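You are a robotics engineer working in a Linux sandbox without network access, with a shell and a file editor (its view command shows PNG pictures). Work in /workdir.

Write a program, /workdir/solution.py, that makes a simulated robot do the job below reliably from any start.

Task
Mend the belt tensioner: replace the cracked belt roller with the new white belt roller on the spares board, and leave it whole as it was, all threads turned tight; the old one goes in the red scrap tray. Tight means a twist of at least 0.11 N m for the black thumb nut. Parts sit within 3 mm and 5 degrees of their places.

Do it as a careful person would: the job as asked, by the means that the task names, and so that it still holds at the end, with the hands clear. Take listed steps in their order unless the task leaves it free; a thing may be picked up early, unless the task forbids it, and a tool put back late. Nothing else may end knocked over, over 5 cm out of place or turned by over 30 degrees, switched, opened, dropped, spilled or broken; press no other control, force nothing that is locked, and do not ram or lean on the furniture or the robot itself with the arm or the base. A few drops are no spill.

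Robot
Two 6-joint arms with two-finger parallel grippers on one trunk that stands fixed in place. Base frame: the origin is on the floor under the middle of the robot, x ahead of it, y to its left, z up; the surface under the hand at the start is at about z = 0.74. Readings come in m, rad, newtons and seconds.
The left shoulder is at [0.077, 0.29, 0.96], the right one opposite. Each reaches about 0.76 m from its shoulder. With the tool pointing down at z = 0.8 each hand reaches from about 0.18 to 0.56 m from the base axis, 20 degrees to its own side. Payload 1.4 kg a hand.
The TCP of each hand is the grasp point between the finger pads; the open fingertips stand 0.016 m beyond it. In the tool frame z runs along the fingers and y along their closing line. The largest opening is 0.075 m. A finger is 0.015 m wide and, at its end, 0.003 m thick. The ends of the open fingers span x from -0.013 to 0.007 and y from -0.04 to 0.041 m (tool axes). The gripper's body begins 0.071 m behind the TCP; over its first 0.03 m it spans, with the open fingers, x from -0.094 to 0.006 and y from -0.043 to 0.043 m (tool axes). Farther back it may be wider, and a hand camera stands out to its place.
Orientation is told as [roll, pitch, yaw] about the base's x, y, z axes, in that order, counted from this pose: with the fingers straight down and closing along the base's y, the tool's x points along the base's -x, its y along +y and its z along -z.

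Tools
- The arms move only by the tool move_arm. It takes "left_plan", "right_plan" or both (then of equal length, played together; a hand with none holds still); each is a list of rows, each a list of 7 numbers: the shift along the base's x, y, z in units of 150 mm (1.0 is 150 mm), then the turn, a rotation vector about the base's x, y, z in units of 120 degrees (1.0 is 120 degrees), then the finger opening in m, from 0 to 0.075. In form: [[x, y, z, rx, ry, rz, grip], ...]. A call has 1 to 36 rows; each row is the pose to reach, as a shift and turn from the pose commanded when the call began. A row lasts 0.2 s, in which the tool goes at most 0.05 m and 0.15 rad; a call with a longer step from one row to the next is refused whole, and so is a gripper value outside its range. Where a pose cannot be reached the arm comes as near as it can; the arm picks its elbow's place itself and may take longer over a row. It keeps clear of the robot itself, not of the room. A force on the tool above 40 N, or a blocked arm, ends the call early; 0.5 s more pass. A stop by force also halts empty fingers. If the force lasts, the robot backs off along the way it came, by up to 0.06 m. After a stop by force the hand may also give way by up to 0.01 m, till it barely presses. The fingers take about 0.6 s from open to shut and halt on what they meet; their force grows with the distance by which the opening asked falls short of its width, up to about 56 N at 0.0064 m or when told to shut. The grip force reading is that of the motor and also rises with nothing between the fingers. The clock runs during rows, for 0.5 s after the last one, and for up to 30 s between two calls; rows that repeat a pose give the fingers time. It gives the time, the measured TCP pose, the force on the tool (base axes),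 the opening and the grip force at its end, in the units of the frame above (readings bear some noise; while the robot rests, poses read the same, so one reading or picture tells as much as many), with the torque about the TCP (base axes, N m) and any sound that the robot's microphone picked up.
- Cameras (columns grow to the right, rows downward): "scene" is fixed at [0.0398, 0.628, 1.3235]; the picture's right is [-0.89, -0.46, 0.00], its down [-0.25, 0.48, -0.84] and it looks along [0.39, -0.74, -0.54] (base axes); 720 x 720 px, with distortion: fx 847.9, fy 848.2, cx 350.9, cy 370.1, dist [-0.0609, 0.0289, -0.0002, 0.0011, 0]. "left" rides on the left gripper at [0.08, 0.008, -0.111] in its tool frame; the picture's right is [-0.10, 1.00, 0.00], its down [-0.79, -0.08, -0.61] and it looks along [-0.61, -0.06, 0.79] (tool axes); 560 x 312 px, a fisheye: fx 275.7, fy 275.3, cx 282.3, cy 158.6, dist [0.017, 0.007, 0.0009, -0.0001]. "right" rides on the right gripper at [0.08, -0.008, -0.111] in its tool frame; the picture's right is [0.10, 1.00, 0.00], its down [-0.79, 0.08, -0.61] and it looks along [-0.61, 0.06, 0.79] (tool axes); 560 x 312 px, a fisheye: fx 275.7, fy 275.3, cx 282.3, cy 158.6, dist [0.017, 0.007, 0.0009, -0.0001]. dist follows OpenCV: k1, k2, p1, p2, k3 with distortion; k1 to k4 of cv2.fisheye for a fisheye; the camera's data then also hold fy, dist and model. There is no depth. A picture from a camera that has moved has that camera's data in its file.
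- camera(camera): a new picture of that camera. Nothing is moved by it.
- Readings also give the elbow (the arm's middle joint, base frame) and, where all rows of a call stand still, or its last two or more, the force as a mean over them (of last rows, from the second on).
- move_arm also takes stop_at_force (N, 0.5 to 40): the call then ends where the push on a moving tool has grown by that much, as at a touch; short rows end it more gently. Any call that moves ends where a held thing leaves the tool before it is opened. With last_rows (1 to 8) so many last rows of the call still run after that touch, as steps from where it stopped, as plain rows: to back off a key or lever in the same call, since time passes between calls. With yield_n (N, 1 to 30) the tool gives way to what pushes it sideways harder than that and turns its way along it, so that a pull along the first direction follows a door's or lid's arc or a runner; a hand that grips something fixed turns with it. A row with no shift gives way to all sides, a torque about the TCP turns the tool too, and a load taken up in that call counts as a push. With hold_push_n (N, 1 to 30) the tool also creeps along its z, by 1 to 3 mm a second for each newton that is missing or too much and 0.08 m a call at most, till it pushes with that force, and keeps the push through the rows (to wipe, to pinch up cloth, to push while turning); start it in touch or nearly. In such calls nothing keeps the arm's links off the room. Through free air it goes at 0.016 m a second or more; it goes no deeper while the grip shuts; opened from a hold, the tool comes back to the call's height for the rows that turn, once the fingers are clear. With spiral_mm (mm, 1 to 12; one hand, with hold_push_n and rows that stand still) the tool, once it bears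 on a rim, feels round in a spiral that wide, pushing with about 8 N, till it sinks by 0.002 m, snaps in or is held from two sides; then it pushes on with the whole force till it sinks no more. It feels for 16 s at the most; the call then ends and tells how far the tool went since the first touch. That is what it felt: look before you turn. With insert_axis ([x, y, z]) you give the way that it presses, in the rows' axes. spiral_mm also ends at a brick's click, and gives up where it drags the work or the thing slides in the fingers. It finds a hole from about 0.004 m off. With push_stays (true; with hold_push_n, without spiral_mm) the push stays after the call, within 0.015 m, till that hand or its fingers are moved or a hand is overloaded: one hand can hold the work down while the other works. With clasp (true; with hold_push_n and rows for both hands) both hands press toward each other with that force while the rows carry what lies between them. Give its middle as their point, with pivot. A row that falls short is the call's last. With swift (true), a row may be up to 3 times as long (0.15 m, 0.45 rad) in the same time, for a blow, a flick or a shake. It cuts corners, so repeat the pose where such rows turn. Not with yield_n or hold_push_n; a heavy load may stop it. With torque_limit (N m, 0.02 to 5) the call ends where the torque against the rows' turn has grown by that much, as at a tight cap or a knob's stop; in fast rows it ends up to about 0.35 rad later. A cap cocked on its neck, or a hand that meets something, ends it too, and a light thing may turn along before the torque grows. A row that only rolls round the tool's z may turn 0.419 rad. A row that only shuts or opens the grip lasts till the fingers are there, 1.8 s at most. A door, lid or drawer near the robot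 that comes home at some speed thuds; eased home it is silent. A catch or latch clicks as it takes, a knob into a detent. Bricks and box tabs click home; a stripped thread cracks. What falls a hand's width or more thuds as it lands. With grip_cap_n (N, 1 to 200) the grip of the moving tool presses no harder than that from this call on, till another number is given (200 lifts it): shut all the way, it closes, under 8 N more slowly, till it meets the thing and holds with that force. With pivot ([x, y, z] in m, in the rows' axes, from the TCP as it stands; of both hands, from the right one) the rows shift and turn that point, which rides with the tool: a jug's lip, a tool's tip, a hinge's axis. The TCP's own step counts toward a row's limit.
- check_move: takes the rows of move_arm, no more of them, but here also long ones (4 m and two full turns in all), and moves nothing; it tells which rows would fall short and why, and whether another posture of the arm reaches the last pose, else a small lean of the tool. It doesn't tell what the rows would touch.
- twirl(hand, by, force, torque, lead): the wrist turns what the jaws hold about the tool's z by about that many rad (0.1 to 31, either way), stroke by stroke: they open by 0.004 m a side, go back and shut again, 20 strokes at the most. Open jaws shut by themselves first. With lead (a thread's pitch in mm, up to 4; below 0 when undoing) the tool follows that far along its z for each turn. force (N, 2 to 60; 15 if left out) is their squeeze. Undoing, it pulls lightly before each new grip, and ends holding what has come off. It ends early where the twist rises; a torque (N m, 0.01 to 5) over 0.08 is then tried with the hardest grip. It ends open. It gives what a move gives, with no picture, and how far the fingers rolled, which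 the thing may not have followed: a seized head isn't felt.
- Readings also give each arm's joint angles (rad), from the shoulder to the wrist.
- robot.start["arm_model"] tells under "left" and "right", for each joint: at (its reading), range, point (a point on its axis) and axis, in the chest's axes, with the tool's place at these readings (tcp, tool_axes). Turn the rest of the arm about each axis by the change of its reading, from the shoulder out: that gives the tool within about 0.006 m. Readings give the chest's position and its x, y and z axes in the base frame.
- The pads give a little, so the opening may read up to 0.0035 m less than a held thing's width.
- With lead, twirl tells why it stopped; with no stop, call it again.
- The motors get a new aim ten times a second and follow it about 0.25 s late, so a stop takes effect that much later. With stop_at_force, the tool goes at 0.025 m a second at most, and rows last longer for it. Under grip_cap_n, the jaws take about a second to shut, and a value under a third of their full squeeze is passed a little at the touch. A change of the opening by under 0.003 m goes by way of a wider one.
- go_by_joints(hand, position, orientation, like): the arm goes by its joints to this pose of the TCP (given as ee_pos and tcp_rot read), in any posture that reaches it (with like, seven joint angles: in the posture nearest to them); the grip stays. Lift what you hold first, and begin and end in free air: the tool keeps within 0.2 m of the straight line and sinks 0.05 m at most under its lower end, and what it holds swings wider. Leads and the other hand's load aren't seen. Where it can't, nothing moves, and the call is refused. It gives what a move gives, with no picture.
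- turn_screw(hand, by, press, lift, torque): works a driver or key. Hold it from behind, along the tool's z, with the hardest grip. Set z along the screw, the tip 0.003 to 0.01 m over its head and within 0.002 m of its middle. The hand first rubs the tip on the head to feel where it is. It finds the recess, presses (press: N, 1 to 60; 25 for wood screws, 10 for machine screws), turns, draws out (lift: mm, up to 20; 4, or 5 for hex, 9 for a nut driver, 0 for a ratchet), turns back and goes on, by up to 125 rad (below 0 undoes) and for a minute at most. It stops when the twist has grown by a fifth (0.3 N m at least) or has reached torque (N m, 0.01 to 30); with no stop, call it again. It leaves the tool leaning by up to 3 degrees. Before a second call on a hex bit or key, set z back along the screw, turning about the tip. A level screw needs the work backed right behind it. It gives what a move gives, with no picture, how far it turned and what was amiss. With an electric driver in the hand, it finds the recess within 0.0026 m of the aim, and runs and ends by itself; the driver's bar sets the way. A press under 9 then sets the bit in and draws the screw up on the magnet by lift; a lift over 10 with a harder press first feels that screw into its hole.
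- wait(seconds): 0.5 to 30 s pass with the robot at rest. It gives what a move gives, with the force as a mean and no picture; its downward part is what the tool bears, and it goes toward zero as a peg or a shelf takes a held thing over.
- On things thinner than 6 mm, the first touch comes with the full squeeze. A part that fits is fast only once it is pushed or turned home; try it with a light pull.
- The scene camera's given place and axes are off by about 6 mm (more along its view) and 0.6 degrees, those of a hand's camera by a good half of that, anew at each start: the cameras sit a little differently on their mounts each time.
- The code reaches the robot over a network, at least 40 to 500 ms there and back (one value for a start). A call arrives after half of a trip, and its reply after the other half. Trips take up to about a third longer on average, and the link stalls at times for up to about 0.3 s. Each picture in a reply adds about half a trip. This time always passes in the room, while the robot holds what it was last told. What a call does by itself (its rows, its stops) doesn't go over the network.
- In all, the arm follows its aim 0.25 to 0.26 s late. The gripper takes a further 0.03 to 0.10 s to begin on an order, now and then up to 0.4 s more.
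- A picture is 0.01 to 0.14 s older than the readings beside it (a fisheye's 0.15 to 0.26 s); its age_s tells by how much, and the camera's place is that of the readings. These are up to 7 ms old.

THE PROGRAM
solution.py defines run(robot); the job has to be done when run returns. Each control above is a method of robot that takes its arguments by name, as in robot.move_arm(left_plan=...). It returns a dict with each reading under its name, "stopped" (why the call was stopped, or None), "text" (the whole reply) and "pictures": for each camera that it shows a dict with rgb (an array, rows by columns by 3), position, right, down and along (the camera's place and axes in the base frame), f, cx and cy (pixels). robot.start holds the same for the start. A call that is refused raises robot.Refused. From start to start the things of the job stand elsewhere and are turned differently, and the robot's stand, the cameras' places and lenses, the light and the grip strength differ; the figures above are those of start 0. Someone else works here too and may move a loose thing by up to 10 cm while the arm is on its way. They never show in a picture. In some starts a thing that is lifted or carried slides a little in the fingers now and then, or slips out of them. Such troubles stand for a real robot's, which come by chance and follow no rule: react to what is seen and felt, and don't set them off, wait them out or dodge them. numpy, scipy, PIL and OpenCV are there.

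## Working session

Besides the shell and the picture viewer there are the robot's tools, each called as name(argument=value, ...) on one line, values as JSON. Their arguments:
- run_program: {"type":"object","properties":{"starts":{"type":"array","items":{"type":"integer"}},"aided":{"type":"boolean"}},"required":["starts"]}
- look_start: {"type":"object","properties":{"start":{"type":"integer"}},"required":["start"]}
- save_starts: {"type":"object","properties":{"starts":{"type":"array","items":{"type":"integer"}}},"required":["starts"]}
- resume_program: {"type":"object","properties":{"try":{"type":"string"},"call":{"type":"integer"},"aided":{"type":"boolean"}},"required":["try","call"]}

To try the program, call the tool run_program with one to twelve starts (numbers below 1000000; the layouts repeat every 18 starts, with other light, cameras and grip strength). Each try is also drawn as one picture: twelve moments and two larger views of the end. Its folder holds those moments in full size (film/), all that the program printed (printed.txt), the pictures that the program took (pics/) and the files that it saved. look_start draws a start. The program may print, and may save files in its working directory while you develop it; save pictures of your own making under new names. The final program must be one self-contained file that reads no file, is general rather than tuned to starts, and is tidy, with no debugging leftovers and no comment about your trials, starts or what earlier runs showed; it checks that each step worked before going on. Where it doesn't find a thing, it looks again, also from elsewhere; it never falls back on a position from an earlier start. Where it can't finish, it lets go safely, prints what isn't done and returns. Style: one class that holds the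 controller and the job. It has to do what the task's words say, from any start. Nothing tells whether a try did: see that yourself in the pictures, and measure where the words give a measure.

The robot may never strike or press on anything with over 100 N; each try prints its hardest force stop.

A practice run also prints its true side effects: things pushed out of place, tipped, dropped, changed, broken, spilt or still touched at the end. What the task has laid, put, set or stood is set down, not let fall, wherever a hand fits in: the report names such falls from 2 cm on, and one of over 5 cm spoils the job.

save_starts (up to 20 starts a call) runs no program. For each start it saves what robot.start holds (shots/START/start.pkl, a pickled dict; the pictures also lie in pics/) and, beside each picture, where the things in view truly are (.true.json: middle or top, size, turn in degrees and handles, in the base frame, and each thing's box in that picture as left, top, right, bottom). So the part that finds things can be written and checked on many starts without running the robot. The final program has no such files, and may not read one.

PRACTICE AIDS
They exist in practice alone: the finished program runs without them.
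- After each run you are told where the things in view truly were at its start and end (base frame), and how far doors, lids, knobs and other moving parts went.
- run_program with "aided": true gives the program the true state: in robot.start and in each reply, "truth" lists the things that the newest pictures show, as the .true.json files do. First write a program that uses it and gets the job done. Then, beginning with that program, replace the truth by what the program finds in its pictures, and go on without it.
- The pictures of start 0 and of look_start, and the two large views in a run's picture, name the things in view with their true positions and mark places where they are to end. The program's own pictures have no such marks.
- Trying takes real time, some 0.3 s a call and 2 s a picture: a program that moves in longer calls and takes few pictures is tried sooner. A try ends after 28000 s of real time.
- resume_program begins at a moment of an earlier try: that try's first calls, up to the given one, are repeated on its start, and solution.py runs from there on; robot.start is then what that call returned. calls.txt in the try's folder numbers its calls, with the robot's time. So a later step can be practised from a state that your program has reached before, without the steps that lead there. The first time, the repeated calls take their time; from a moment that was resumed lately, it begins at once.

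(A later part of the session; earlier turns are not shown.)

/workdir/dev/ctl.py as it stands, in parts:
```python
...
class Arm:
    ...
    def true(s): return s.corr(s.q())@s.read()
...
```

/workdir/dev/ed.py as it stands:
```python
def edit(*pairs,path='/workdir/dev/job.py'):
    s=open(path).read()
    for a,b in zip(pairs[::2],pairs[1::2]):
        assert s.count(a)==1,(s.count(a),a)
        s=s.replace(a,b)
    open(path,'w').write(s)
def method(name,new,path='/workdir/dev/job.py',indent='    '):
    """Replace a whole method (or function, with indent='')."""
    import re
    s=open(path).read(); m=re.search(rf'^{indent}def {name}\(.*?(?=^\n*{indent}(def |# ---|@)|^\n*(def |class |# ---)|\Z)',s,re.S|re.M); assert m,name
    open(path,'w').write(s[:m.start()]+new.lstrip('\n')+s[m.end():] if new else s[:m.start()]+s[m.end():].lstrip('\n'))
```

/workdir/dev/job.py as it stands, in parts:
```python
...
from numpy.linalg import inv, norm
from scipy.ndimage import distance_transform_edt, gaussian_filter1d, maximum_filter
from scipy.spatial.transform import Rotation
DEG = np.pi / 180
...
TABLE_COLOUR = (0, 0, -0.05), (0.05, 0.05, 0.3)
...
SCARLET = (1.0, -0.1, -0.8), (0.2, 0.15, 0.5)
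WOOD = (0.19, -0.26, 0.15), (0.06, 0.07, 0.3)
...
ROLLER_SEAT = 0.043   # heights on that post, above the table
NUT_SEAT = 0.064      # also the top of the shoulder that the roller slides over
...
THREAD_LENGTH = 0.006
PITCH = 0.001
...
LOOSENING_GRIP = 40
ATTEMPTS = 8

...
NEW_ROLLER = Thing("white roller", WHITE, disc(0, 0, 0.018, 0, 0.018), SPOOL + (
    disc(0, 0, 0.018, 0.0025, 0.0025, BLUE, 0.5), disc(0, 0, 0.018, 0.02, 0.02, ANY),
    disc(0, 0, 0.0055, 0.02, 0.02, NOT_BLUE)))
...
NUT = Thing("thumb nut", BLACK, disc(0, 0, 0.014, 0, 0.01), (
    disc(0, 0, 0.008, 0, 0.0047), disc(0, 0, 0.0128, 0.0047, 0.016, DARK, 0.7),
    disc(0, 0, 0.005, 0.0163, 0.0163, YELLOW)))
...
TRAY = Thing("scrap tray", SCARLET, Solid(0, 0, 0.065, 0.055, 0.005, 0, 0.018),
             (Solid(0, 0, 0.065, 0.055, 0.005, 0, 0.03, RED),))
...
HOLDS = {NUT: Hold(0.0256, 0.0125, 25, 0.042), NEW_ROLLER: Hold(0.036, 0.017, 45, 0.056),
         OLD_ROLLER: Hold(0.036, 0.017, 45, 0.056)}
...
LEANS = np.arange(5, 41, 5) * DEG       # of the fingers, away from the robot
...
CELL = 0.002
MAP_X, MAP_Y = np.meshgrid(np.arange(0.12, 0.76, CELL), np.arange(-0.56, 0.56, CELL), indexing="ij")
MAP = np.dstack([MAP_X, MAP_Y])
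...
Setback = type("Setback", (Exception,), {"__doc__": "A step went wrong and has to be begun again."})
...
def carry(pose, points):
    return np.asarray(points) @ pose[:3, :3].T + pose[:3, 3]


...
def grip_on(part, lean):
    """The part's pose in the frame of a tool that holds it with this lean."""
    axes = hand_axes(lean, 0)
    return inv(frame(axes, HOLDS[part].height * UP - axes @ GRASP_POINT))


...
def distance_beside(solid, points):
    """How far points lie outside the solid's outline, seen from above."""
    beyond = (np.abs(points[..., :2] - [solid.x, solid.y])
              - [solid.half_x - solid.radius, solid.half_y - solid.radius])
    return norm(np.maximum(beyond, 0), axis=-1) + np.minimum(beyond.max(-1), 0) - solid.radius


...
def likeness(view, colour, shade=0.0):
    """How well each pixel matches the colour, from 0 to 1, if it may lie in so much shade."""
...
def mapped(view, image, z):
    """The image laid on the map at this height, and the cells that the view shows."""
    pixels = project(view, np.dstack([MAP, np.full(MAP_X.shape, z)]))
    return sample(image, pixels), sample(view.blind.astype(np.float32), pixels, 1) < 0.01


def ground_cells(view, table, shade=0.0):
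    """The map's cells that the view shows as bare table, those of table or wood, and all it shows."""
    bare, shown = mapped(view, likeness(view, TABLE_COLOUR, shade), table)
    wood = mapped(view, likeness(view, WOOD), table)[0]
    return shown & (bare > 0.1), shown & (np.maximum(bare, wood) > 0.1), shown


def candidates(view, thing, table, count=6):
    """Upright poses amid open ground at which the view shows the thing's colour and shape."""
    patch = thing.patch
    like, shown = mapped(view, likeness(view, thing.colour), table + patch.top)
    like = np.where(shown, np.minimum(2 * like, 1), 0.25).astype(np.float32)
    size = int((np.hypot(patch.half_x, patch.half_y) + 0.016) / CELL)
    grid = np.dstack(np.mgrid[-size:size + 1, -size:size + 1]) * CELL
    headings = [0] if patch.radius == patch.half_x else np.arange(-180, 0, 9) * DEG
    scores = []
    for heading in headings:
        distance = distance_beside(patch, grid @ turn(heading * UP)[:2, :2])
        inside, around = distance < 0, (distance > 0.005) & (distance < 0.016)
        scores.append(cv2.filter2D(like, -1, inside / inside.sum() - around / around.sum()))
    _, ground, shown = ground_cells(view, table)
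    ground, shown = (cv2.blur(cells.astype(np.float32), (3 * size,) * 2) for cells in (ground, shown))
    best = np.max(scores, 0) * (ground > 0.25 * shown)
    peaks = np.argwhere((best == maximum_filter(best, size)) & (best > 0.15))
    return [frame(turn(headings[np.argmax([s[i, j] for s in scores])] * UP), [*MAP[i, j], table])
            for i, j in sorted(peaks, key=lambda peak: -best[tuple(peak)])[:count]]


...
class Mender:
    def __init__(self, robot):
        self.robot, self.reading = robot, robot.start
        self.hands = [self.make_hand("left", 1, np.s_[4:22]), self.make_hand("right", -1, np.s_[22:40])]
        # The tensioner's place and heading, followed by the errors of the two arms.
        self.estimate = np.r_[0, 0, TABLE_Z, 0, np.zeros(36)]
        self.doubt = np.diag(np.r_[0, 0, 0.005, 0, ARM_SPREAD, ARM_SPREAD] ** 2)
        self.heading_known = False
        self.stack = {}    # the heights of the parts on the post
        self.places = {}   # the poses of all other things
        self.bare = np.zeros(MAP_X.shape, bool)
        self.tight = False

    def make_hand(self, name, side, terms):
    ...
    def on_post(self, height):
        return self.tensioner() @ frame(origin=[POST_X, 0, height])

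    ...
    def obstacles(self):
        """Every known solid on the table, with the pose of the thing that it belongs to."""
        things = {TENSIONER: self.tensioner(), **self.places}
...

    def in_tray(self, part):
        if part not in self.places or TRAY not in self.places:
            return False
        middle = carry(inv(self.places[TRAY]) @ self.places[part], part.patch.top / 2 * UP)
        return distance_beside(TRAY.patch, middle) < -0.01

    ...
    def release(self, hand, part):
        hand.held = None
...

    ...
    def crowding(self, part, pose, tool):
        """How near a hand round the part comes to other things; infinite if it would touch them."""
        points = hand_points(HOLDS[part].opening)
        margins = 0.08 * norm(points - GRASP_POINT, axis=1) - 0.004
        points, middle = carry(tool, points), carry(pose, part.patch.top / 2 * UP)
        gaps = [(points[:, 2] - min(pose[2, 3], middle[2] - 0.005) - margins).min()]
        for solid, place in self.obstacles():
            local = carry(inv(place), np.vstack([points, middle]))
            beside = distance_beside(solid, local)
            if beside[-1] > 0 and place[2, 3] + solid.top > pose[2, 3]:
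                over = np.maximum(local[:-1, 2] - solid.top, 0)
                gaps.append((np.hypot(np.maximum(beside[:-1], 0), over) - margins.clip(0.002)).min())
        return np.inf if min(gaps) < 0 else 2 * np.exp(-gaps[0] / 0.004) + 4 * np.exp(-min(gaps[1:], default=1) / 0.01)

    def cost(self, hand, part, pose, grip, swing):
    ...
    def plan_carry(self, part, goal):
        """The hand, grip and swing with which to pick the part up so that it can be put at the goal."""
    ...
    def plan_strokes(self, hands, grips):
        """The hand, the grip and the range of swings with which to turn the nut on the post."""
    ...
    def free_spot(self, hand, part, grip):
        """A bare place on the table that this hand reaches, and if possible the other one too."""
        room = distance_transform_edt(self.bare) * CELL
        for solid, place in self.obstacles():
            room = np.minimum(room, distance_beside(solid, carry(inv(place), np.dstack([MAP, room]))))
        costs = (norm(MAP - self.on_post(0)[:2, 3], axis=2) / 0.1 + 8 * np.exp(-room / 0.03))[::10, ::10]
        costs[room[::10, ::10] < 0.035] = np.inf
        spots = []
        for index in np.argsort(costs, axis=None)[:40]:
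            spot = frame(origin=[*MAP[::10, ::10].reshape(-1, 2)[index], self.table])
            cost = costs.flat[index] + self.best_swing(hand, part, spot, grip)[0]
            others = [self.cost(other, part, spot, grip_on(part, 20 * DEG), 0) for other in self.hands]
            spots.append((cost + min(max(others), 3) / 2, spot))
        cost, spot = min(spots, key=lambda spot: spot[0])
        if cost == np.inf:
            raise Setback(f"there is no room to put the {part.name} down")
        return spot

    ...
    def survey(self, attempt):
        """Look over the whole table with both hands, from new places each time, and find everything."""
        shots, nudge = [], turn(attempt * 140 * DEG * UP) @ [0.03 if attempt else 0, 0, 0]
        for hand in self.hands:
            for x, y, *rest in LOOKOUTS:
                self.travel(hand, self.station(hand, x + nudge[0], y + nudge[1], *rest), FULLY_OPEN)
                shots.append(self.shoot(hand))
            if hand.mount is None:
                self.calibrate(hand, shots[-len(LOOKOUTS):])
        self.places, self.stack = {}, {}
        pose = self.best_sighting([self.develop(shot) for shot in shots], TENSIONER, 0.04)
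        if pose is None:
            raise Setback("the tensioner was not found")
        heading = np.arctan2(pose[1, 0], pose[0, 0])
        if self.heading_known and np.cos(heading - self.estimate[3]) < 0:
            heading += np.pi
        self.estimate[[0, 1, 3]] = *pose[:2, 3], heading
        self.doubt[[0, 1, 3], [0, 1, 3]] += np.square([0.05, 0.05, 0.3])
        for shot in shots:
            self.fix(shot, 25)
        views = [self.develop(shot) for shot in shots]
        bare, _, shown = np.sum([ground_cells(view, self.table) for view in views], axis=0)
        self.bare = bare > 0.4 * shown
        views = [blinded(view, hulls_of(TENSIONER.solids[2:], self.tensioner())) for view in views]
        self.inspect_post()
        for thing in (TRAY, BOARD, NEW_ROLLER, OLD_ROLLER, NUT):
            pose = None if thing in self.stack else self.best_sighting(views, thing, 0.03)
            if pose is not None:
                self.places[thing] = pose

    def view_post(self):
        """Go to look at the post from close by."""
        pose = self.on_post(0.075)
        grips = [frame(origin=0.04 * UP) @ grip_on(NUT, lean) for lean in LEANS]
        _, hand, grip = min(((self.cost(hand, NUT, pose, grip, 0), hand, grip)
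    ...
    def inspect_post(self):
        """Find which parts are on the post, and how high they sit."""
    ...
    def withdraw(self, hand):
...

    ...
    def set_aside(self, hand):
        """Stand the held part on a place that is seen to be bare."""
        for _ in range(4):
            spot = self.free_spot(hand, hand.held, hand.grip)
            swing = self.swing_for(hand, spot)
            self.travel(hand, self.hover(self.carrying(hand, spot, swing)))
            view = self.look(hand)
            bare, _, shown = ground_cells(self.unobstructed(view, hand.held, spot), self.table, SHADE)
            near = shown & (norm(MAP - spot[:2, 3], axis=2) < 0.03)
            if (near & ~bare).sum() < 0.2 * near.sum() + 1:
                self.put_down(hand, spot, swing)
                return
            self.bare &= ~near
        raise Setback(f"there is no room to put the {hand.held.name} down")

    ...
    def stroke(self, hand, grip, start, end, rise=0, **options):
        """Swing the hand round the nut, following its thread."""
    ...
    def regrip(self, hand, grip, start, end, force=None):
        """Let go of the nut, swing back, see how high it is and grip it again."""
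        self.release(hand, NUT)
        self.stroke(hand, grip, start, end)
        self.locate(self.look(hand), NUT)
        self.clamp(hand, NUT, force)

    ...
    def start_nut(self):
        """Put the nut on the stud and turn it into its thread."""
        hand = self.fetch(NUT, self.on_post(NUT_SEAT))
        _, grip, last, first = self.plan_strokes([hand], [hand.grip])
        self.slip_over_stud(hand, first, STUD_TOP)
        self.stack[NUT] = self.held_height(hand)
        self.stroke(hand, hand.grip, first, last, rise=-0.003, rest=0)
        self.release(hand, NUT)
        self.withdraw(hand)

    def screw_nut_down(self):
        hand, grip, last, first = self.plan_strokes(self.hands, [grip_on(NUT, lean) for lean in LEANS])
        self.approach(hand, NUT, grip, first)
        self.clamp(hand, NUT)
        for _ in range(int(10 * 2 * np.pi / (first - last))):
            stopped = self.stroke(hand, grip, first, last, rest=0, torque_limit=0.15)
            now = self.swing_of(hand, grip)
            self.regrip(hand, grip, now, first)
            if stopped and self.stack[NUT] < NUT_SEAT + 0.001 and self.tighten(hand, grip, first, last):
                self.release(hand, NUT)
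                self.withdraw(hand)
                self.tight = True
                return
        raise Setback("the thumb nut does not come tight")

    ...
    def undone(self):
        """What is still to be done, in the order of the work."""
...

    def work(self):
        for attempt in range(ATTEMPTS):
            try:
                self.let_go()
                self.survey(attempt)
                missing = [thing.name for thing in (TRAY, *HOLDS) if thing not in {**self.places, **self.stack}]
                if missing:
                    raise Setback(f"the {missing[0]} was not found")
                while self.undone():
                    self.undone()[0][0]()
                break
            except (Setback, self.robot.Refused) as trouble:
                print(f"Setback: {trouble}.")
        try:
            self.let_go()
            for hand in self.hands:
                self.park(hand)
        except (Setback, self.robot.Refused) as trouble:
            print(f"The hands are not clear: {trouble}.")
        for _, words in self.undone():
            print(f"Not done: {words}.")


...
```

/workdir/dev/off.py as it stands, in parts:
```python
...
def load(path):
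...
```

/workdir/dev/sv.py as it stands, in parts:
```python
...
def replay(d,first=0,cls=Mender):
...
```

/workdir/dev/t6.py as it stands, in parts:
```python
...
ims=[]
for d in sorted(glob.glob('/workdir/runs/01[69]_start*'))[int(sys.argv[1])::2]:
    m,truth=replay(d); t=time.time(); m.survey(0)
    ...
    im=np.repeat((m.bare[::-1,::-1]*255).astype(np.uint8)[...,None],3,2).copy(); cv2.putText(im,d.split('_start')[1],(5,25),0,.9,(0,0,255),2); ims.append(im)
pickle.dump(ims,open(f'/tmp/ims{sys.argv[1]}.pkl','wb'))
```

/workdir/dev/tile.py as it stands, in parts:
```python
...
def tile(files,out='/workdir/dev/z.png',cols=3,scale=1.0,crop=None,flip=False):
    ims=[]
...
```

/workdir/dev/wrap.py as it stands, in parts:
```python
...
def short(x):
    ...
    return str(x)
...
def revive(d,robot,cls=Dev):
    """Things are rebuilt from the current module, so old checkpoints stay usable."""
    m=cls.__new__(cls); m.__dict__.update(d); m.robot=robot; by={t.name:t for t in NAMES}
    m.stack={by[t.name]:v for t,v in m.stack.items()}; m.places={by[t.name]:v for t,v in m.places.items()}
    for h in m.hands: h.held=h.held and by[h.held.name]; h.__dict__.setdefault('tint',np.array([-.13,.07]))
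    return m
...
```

```bash
cd /workdir && awk '$1>=124 && $1<=134' runs/019_start7001/log.txt | grep -v " fix \| grip \|held" | sed -E 's/ +/ /g' | cut -c1-140; python3 dev/off.py 19/7001:126,128,134 -z 0.6 -c 3;  python3 - <<'E'
import json,glob
for s in range(18):
    for f in glob.glob(f'/workdir/shots/{s}/pics/*.true.json'):
        d=json.load(open(f)); d=d if isinstance(d,list) else d.get('things',d)
        t=[t for t in d if 'leaflet' in t['name']]
        if t: print(s,{k:v for k,v in t[0].items() if k not in('name','box','size')}); break
E
```

```text
 124 307 > set_aside right
 124 307 > free_spot right thumb nut <[-2.3 -0.3 17.7] 5>
 124 307 < free_spot <[ 460. -120. 739.2] 0>
 125 313 . r 16 at [103.4 -29.2 103.4] lag [ 1.6 -3.4 -2.9] F [-0.2, 0.5, 2.3] Tz 0.04 w 25.1 23.4 
 126 313 > put_down right <[ 460. -120. 739.2] 0> 0.175
 127 317 . r 16 at [105.6 -34.2 29.9] lag [ 1.2 -1.7 -3. ] F [-5.0, -0.7, 2.2] Tz -0.02 w 25.1 22.5 
 129 320 . r 6 at [106. -32.3 14.4] lag [ 0.5 -2.1 -3. ] F [-5.2, -3.1, 2.4] Tz 0.01 w 25.1 23.0 
 130 321 . r 5 {'hold_push_n': 3} at [105.8 -32. 9.8] lag [ 0.7 -2.4 1.6] F [-1.3, -0.4, 4.3] Tz 0.05 w 25.1 22.7 
 131 322 . r 6 {'stop_at_force': 0.5} at [106.2 -31.9 10.7] lag [0. 0. 0.] F [3.7, 1.0, 1.6] Tz 0.04 w 25.1 23.1 stopped in row 3 (right han
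 132 323 . r 1 at [106.4 -32.4 10.6] lag [-0.2 0.5 0.1] F [0.9, 0.6, 1.1] Tz -0.01 w 41.8 0.1 
 133 326 . r 7 at [105.8 -33.7 42.1] lag [0.5 1.2 3.5] F [-0.6, 0.3, -3.3] Tz 0.04 w 41.8 0.0 
 134 326 locate thumb nut q 1.00/48 z 0.4 err [ 0.2 -1.3 0.4] true rel post [110.2 -31.1 0. ] tilt 0/0
 134 326 >>> scrap_old_roller
 134 326 > plan_carry cracked roller <[299.6 157.1 742.9] 0>
 134 326 < plan_carry [left <[ 3.4 0. 23.4] 15> -0.524]
 134 326 > approach left cracked roller <[ 3.4 0. 23.4] 15> -0.524
0 {'centre': [0.705, -0.039, 0.873], 'yaw': -88.0, 'tilt': 0, 'foot_top_z': [0.74, 1.005]}
1 {'centre': [0.622, -0.059, 0.873], 'yaw': -84.0, 'tilt': 0, 'foot_top_z': [0.74, 1.005]}
2 {'centre': [0.681, -0.061, 0.873], 'yaw': -96.0, 'tilt': 0, 'foot_top_z': [0.74, 1.005]}
3 {'centre': [0.623, 0.028, 0.873], 'yaw': -90.0, 'tilt': 0, 'foot_top_z': [0.74, 1.005]}
6 {'centre': [0.648, -0.174, 0.873], 'yaw': -77.0, 'tilt': 0, 'foot_top_z': [0.74, 1.005]}
7 {'centre': [0.637, -0.025, 0.873], 'yaw': -103.0, 'tilt': 0, 'foot_top_z': [0.74, 1.005]}
8 {'centre': [0.614, 0.06, 0.873], 'yaw': -94.0, 'tilt': 0, 'foot_top_z': [0.74, 1.005]}
9 {'centre': [0.709, 0.072, 0.873], 'yaw': -94.0, 'tilt': 0, 'foot_top_z': [0.74, 1.005]}
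11 {'centre': [0.702, -0.005, 0.873], 'yaw': -89.0, 'tilt': 0, 'foot_top_z': [0.74, 1.005]}
12 {'centre': [0.651, 0.115, 0.873], 'yaw': -89.0, 'tilt': 0, 'foot_top_z': [0.74, 1.005]}
15 {'centre': [0.663, -0.074, 0.873], 'yaw': -91.0, 'tilt': 0, 'foot_top_z': [0.74, 1.005]}
17 {'centre': [0.611, -0.126, 0.873], 'yaw': -101.0, 'tilt': 0, 'foot_top_z': [0.74, 1.005]}
```

View /workdir/dev/z.png

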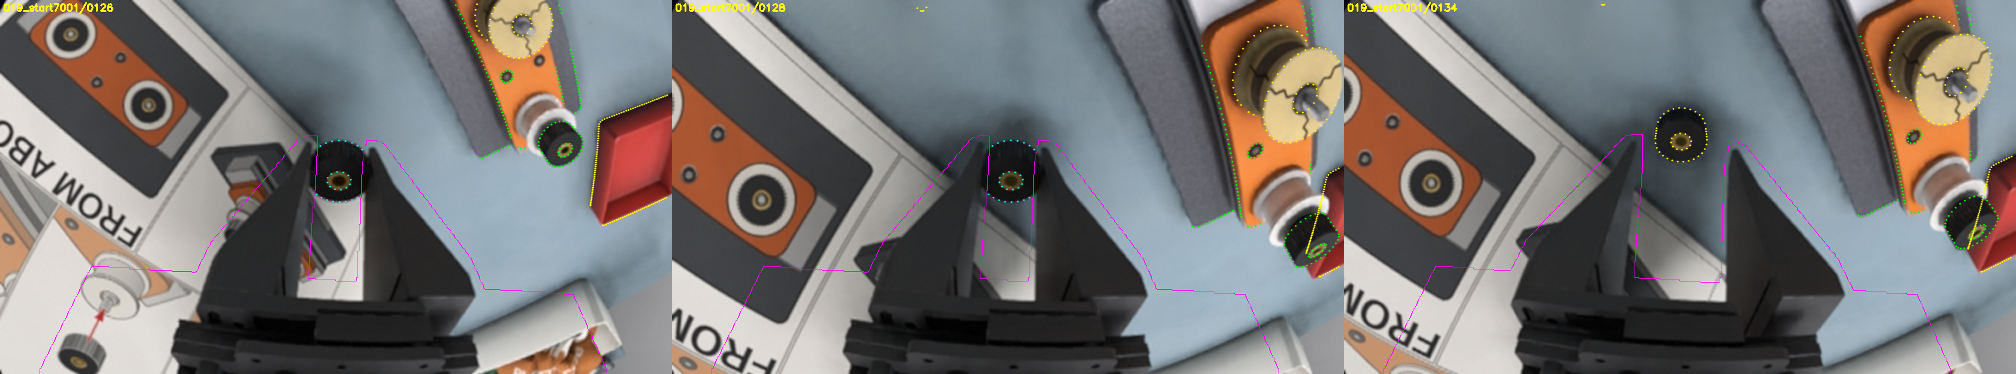

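```bash
cd /workdir/dev && python3 - <<'E'
from ed import *
edit('from scipy.ndimage import distance_transform_edt, gaussian_filter1d, maximum_filter','from scipy.ndimage import binary_opening, distance_transform_edt, gaussian_filter1d, maximum_filter',
'''        self.bare = np.zeros(MAP_X.shape, bool)
''','''        self.bare = np.zeros(MAP_X.shape, bool)
        self.clearance = np.ones(MAP_X.shape)   # from whatever else stands on the table
''',
'''    def in_tray(self, part):''','''    def room(self):
        """How far each cell of the map is from the known things."""
        cells = np.dstack([MAP, np.zeros(MAP_X.shape)])
        return np.min([distance_beside(solid, carry(inv(place), cells))
                       for solid, place in self.obstacles()], axis=0)

    def in_tray(self, part):''',
'''        room = distance_transform_edt(self.bare) * CELL
        for solid, place in self.obstacles():
            room = np.minimum(room, distance_beside(solid, carry(inv(place), np.dstack([MAP, room]))))
''','''        room = np.minimum(self.room(), distance_transform_edt(self.bare) * CELL)
''',
'''        return np.inf if min(gaps) < 0 else 2 * np.exp(-gaps[0] / 0.004) + 4 * np.exp(-min(gaps[1:], default=1) / 0.01)
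''','''        if min(gaps) < 0:
            return np.inf
        cells = ((points[:, :2] - MAP[0, 0]) / CELL).astype(int).clip(0, np.subtract(MAP_X.shape, 1))
        gaps.append((self.clearance[tuple(cells.T)] + 0.4 * (points[:, 2] - self.table)).min())
        return 2 * np.exp(-gaps[0] / 0.004) + 4 * np.exp(-min(gaps[1:]) / 0.01)
''',
'''                self.places[thing] = pose

''','''                self.places[thing] = pose
        clutter = ~self.bare & (self.room() > 0.03) & (MAP_X > self.estimate[0])
        clutter = binary_opening(clutter, iterations=5)
        self.clearance = (distance_transform_edt(~clutter) - distance_transform_edt(clutter)) * CELL

''',
'''    """The map's cells that the view shows as bare table, those of table or wood, and all it shows."""
    bare, shown = mapped(view, likeness(view, TABLE_COLOUR, shade), table)
    wood = mapped(view, likeness(view, WOOD), table)[0]
    return shown & (bare > 0.1), shown & (np.maximum(bare, wood) > 0.1), shown
''','''    """The map's cells that the view shows as bare table, and all that it shows."""
    like, shown = mapped(view, likeness(view, TABLE_COLOUR, shade), table)
    return shown & (like > 0.1), shown
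''','def ground_cells(','def bare_cells(',
'''    _, ground, shown = ground_cells(view, table)
    ground, shown = (cv2.blur(cells.astype(np.float32), (3 * size,) * 2) for cells in (ground, shown))
''','''    ground = np.max([likeness(view, colour) for colour in (TABLE_COLOUR, WOOD, SCARLET)], axis=0)
    ground, shown = mapped(view, ground, table)
    ground, shown = (cv2.blur(cells.astype(np.float32), (3 * size,) * 2)
                     for cells in (shown & (ground > 0.1), shown))
''',
'bare, _, shown = np.sum([ground_cells(','bare, shown = np.sum([bare_cells(',
'bare, _, shown = ground_cells(','bare, shown = bare_cells(',
'''        self.stroke(hand, hand.grip, first, last, rise=-0.003, rest=0)
        self.release(hand, NUT)
        self.withdraw(hand)
''','''        self.stroke(hand, hand.grip, first, last, rise=-0.003, rest=0)
        self.release(hand, NUT)
        self.inspect_post()
        if NUT not in self.stack:
            raise Setback("the thumb nut is not on the stud")
''',
'''            stopped = self.stroke(hand, grip, first, last, rest=0, torque_limit=0.15)
''','''            rise = -0.002 if self.stack[NUT] > NUT_SEAT + THREAD_LENGTH - PITCH else 0
            stopped = self.stroke(hand, grip, first, last, rise, rest=0, torque_limit=0.15)
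''',
'''                missing = [thing.name for thing in (TRAY, *HOLDS) if thing not in {**self.places, **self.stack}]
                if missing:
                    raise Setback(f"the {missing[0]} was not found")
                while self.undone():
                    self.undone()[0][0]()
                break
''','''                if not self.undone():
                    break
                while self.undone():
                    for thing in (TRAY, *HOLDS):
                        if thing not in self.places and thing not in self.stack:
                            raise Setback(f"the {thing.name} was not found")
                    self.undone()[0][0]()
''','''    def work(self):
''','''    def work(self):
        """Survey the table and do what is left, until a survey shows that nothing is."""
''','ATTEMPTS = 8','ATTEMPTS = 10',
'''        self.release(hand, NUT)
        self.inspect_post()
''','''        self.release(hand, NUT)
        self.withdraw(hand)
        self.inspect_post()
''')
edit("    m=cls.__new__(cls); m.__dict__.update(d);","    m=cls.__new__(cls); m.clearance=np.ones(MAP_X.shape); m.__dict__.update(d);",path='wrap.py')
E
cat > t8.py <<'E'
from sv import *
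ims=[]
for d in sorted(glob.glob('/workdir/runs/01[69]_start*'))[int(sys.argv[1])::2]:
    m,truth=replay(d); m.survey(0); t=time.time()
    h,g,a,b=m.plan_strokes(m.hands,[grip_on(NUT,l) for l in LEANS]); m.stack.pop(NUT); spot=m.free_spot(h,NUT,g)
    pl=m.plan_carry(NEW_ROLLER,m.on_post(ROLLER_SEAT))
    print(d.split('/')[-1][2:],len(m.places),h.name,short(g)[-3:],round(a/DEG),round(b/DEG),spot[:2,3]*1e3,pl and (pl[0].name,short(pl[1])[-3:],round(pl[2]/DEG)),round(time.time()-t),flush=True)
    im=np.repeat((m.bare*255).astype(np.uint8)[...,None],3,2).copy(); im[m.clearance<0]=(0,0,200)
    cv2.circle(im,tuple(int(x) for x in ((spot[:2,3]-MAP[0,0])/CELL)[::-1]),7,(255,0,0),-1)
    im=im[::-1,::-1].copy(); cv2.putText(im,d.split('_start')[1],(5,25),0,.9,(0,200,0),2); ims.append(im)
pickle.dump(ims,open(f'/tmp/ims{sys.argv[1]}.pkl','wb'))
E
(python3 t8.py 0 > /tmp/o0 2>&1 & python3 t8.py 1 > /tmp/o1 2>&1; wait); cat /tmp/o0 /tmp/o1; python3 -c "
import pickle; from tile import tile
tile(pickle.load(open('/tmp/ims0.pkl','rb'))+pickle.load(open('/tmp/ims1.pkl','rb')),'z.png',6,0.5)"
```

```text
6_start1 3 right  5> -60 70 [ 460. -200.] ('right', '10>', -50) 4
6_start11 3 left  5> -80 50 [280. -80.] ('left', '10>', -10) 4
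6_start13 3 right  5> -50 80 [ 500. -160.] ('right', '10>', 10) 4
6_start3 3 right  5> -60 70 [ 460. -120.] ('right', '20>', 30) 4
6_start5 3 left 25> -60 70 [380. -40.] ('right', '25>', 70) 3
6_start7 3 right  5> -60 70 [260. -80.] ('right', '10>', 50) 4
9_start1021 3 right  5> -50 80 [ 500. -160.] ('right', '10>', 10) 4
9_start16 3 left 10> -70 60 [ 340. -100.] ('right', '20>', 10) 4
9_start2345 3 left 25> -60 60 [380. -40.] ('right', '25>', 70) 4
9_start4810 3 left 30> -60 60 [380.  60.] ('right', '30>', 70) 4
9_start5903 3 right  5> -60 70 [260.  20.] ('right', '10>', 10) 4
9_start777777 3 right  5> -60 70 [ 280. -120.] ('right', '25>', -10) 4
6_start10 3 right 15> -60 70 [340. -40.] ('right', '15>', 10) 4
6_start12 3 left  5> -70 60 [400. 180.] ('left', '10>', 10) 4
6_start2 3 right 20> -60 70 [360. -20.] ('right', '20>', 30) 4
6_start4 3 left 30> -60 60 [380.  60.] ('right', '30>', 70) 4
6_start6 3 right  5> -70 60 [ 480. -200.] ('right', '15>', -30) 3
6_start9 3 right 20> -60 70 [340. -40.] ('right', '15>', 30) 4
9_start14 3 left 25> -60 70 [360.   0.] ('left', '20>', -10) 4
9_start18333 3 right 20> -60 70 [340. -40.] ('right', '15>', 30) 4
9_start3577 3 right  5> -50 80 [ 500. -160.] ('right', '10>', 10) 4
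9_start52044 3 right  5> -70 60 [ 480. -200.] ('right', '15>', -30) 3
9_start7001 3 right  5> -60 70 [260.  20.] ('right', '10>', 10) 4
9_start90210 3 left  5> -70 60 [420.  40.] ('left', '10>', 10) 4
```

View /workdir/dev/z.png

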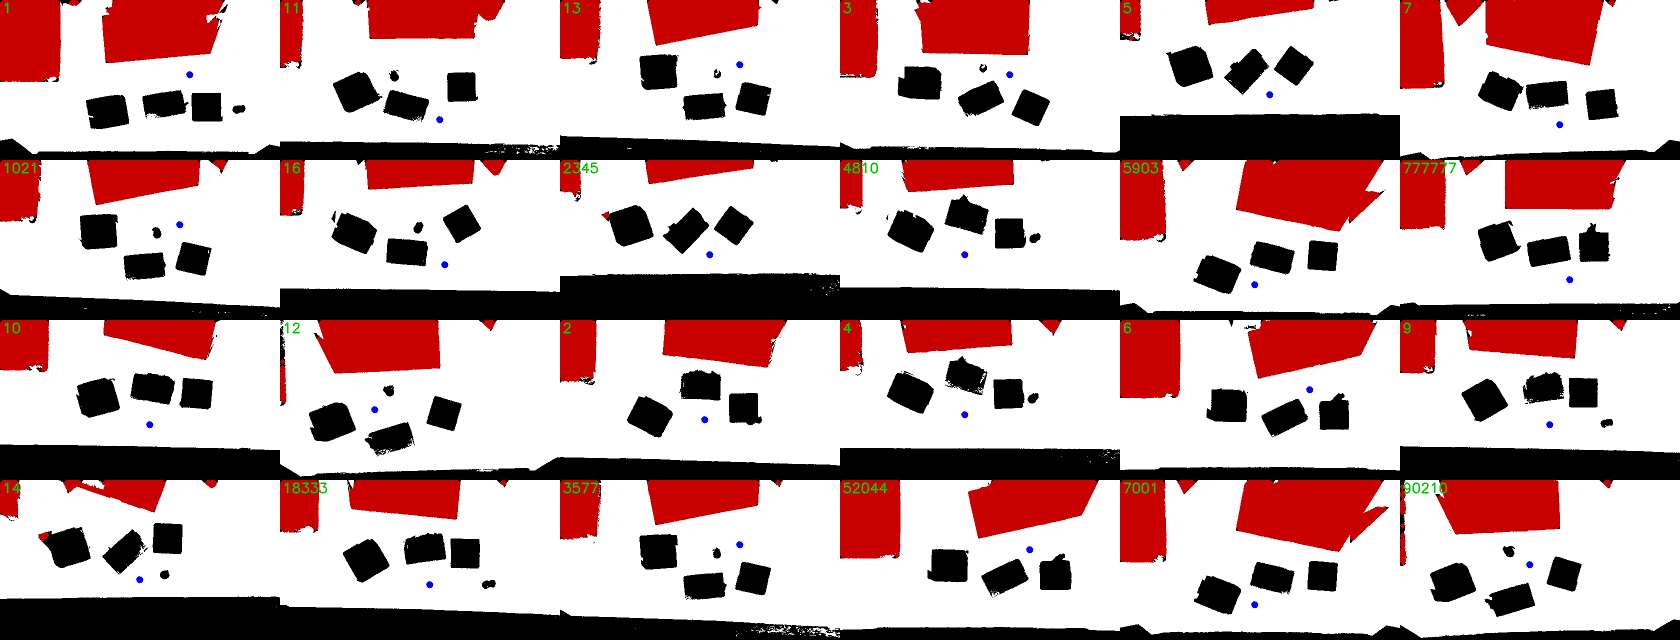

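```bash
cd /workdir; ls; ls dev; wc -l dev/job.py; cat solution.py; cat dev/wrap.py
```

```text
dev
pics
runs
shots
solution.py
start0
__pycache__
basic.py
cal1.py
cal2.pkl
cal2.py
cal3.pkl
cal3.py
cal4.py
cal5.py
col.py
ctl.py
ed.py
fing.py
fing2.py
fing3.pkl
fing3.py
fr1.py
fr2.py
fr3.py
fr4.py
gj.py
job.py
job_part1.py
lf.py
lst.py
lst2.py
m0.png
m1.png
m2.png
mont.py
off.py
plot.py
sm.sh
sv.py
t1.py
t2.py
t3.py
t4.py
t5.py
t6.py
t7.py
t8.py
tile.py
vis.py
wrap.py
z.png
1295 dev/job.py
import sys; sys.path.insert(0,'/workdir/dev')
from wrap import *
job.ATTEMPTS=4
def run(robot): go(robot)
"""Development wrapper: logs every call and compares with the truth."""
import sys,os,pickle,time,traceback; sys.path.insert(0,'/workdir/dev')
import job; from job import *
np.set_printoptions(suppress=True,linewidth=220,precision=1)
OUT=open('log.txt','a'); T0=time.time()
def log(*a): print(*a,file=OUT,flush=True)
SC=np.array([1e3]*3+[57.3]*3)
NAMES={NUT:'black thumb nut',NEW_ROLLER:'white belt roller',OLD_ROLLER:'cracked belt roller',TRAY:'red scrap tray',BOARD:'spares board',TENSIONER:'tensioner base'}
MID={NUT:.008,NEW_ROLLER:.01,OLD_ROLLER:.01,TRAY:.015,BOARD:.0075}
class Proxy:
    def __init__(s,r,n=0): s._r=r; s.n=n; s.start=r.start; s.Refused=r.Refused; s.truth=None; s.pics=0
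    def __getattr__(s,k):
        f=getattr(s._r,k)
        def g(*a,**kw):
            s.n+=1; r=f(*a,**kw)
            if k=='camera': s.truth=r.get('truth'); s.pics+=1; s.pic=r['pictures'][kw['camera']]
            return r
        return g
def state(m):
    d={k:v for k,v in m.__dict__.items() if k!='robot'}; d['reading']={k:v for k,v in m.reading.items() if k!='pictures'}; return d
class Dev(Mender):
    depth=0
    def say(s,*a): log(f'{s.robot.n:4d} {s.reading["time_s"]:6.0f}'+' '*Dev.depth,*a)
    def truth_of(s,thing,near=None):
        T=[t for t in s.robot.truth or [] if t['name']==NAMES[thing] and 'centre' in t]
        if not T: return None
        return min(T,key=lambda t:norm(np.array(t['centre'])-near)) if near is not None else T[0]
    def true_base(s):
        t=s.truth_of(TENSIONER)
        if t: s.tb=frame(turn([0,0,t['yaw']*DEG]),[*t['centre'][:2],t['foot_top_z'][0]])
        return getattr(s,'tb',None)
    def versus(s,thing,pose):
        tb=s.true_base()
        if tb is None: return ''
        p=carry(tb@inv(s.tensioner())@pose,MID[thing]*UP); t=s.truth_of(thing,p)
        return '' if t is None else f"err {(p-t['centre'])*1e3} true rel post {(np.array(t['centre'])-carry(tb,[POST_X,0,MID[thing]]))*1e3} tilt {slant(pose)/DEG:.0f}/{t['tilt']}"
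    def shoot(s,hand):
        v=Mender.shoot(s,hand); os.makedirs('v',exist_ok=True)
        pickle.dump(dict(pic=s.robot.pic,hand=hand.name,state=state(s),truth=s.robot.truth),open(f'v/{s.robot.n:04d}.pkl','wb')); return v
    def fix(s,shot,slide):
        before=s.placed(shot).tool; t0=s.tensioner(); r=Mender.fix(s,shot,slide)
        s.say('fix',r,f'q {LAST[0].quality:.2f}/{LAST[0].count}','tool',gap(s.placed(shot).tool,before)*SC,'base',(gap(s.tensioner(),t0)*SC)[[0,1,2,5]]); return r
    def follow_grip(s,view,part):
        h=view.hand; g=h.grip; Mender.follow_grip(s,view,part); s.say('grip',f'q {LAST[0].quality:.2f}/{LAST[0].count}',gap(LAST[0].pose,g,HOLDS[part].height*UP)*SC)
    def look(s,hand,*a,**k):
        v=Mender.look(s,hand,*a,**k)
        if hand.held: p=s.tool(hand)@hand.grip; s.say('held',hand.held.name,'est rel post',(p[:3,3]-s.on_post(0)[:3,3])*1e3,s.versus(hand.held,p))
        return v
    def locate(s,view,thing,*a,**k):
        try: Mender.locate(s,view,thing,*a,**k)
        finally: s.say('locate',thing.name,f'q {LAST[0].quality:.2f}/{LAST[0].count} z {(s.pose_of(thing)[2,3]-s.table)*1e3:.1f}',s.versus(thing,s.pose_of(thing)))
    def play(s,hand,poses,opening=None,**o):
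        r=Mender.play(s,hand,poses,opening,**o); l=s.reading
        extra=[x for x in l['text'].split('\n') if 'since the first' in x or 'sound' in x or 'short' in x]
        s.say('.',hand.name[0],len(poses),{k:v for k,v in o.items() if k!='insert_axis'} or '','at',(carry(s.tool(hand),GRASP_POINT)-s.on_post(0)[:3,3])*1e3,'lag',s.lag(hand)*1e3,'F',l[hand.name+'_contact_force'],'Tz',l[hand.name+'_torque'][2],'w',round(s.width(hand)*1e3,1),l[hand.name+'_grasp_force'],(l['stopped'] or '')[:70],*extra); return r
LAST=[None]; _fit=job.fit
def fit_(*a,**k): LAST[0]=_fit(*a,**k); return LAST[0]
job.fit=fit_
def short(x):
    if isinstance(x,Thing): return x.name
    if isinstance(x,SimpleNamespace): return getattr(x,'name','view')
    if isinstance(x,np.ndarray) and x.shape==(4,4): return f'<{x[:3,3]*1e3} {min(slant(x),np.pi-slant(x))/DEG:.0f}>'
    if isinstance(x,(list,tuple)): return '['+' '.join(map(short,x[:5]))+']'
    if isinstance(x,float): return f'{x:.3f}'
    return str(x)
def traced(name,ck):
    f=getattr(Mender,name)
    def g(s,*a,**k):
        if ck: pickle.dump((s.robot.n,state(s)),open(f'ck_{s.robot.n:04d}_{name}.pkl','wb'))
        s.say('>'*(1+2*ck),name,*map(short,a)); Dev.depth+=1
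        try: r=f(s,*a,**k)
        except Exception as e:
            if not getattr(e,'told',0): s.say('!!!',type(e).__name__,e); e.told=1
            raise
        finally: Dev.depth-=1
        if r is not None: s.say('<',name,short(r))
        if name in('survey','inspect_post'): s.say('STATE',{t.name:round(h*1e3,1) for t,h in s.stack.items()},{t.name:short(p) for t,p in s.places.items()},short(s.tensioner()),round(s.estimate[3]/DEG))
        return r
    setattr(Dev,name,g)
for n in 'survey remove_nut scrap_old_roller fit_new_roller start_nut screw_nut_down'.split(): traced(n,True)
for n in 'plan_carry plan_strokes free_spot inspect_post approach lift put_down set_aside slip_over_stud comes_off tighten let_go'.split():
    if hasattr(Mender,n): traced(n,False)
def revive(d,robot,cls=Dev):
    """Things are rebuilt from the current module, so old checkpoints stay usable."""
    m=cls.__new__(cls); m.clearance=np.ones(MAP_X.shape); m.__dict__.update(d); m.robot=robot; by={t.name:t for t in NAMES}
    m.stack={by[t.name]:v for t,v in m.stack.items()}; m.places={by[t.name]:v for t,v in m.places.items()}
    for h in m.hands: h.held=h.held and by[h.held.name]; h.__dict__.setdefault('tint',np.array([-.13,.07]))
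    return m
def go(robot,ck=None,body=None):
    try:
        if ck:
            d=pickle.load(open(ck,'rb')); n,d=(int(ck[-8:-4]),d['state']) if isinstance(d,dict) else d
            m=revive(d,Proxy(robot,n))
        else: m=Dev(Proxy(robot))
        body(m) if body else m.work()
        m.say('END real',round(time.time()-T0),'cpu',round(time.process_time()))
    except Exception: log(traceback.format_exc()); print(traceback.format_exc()[-300:])
```

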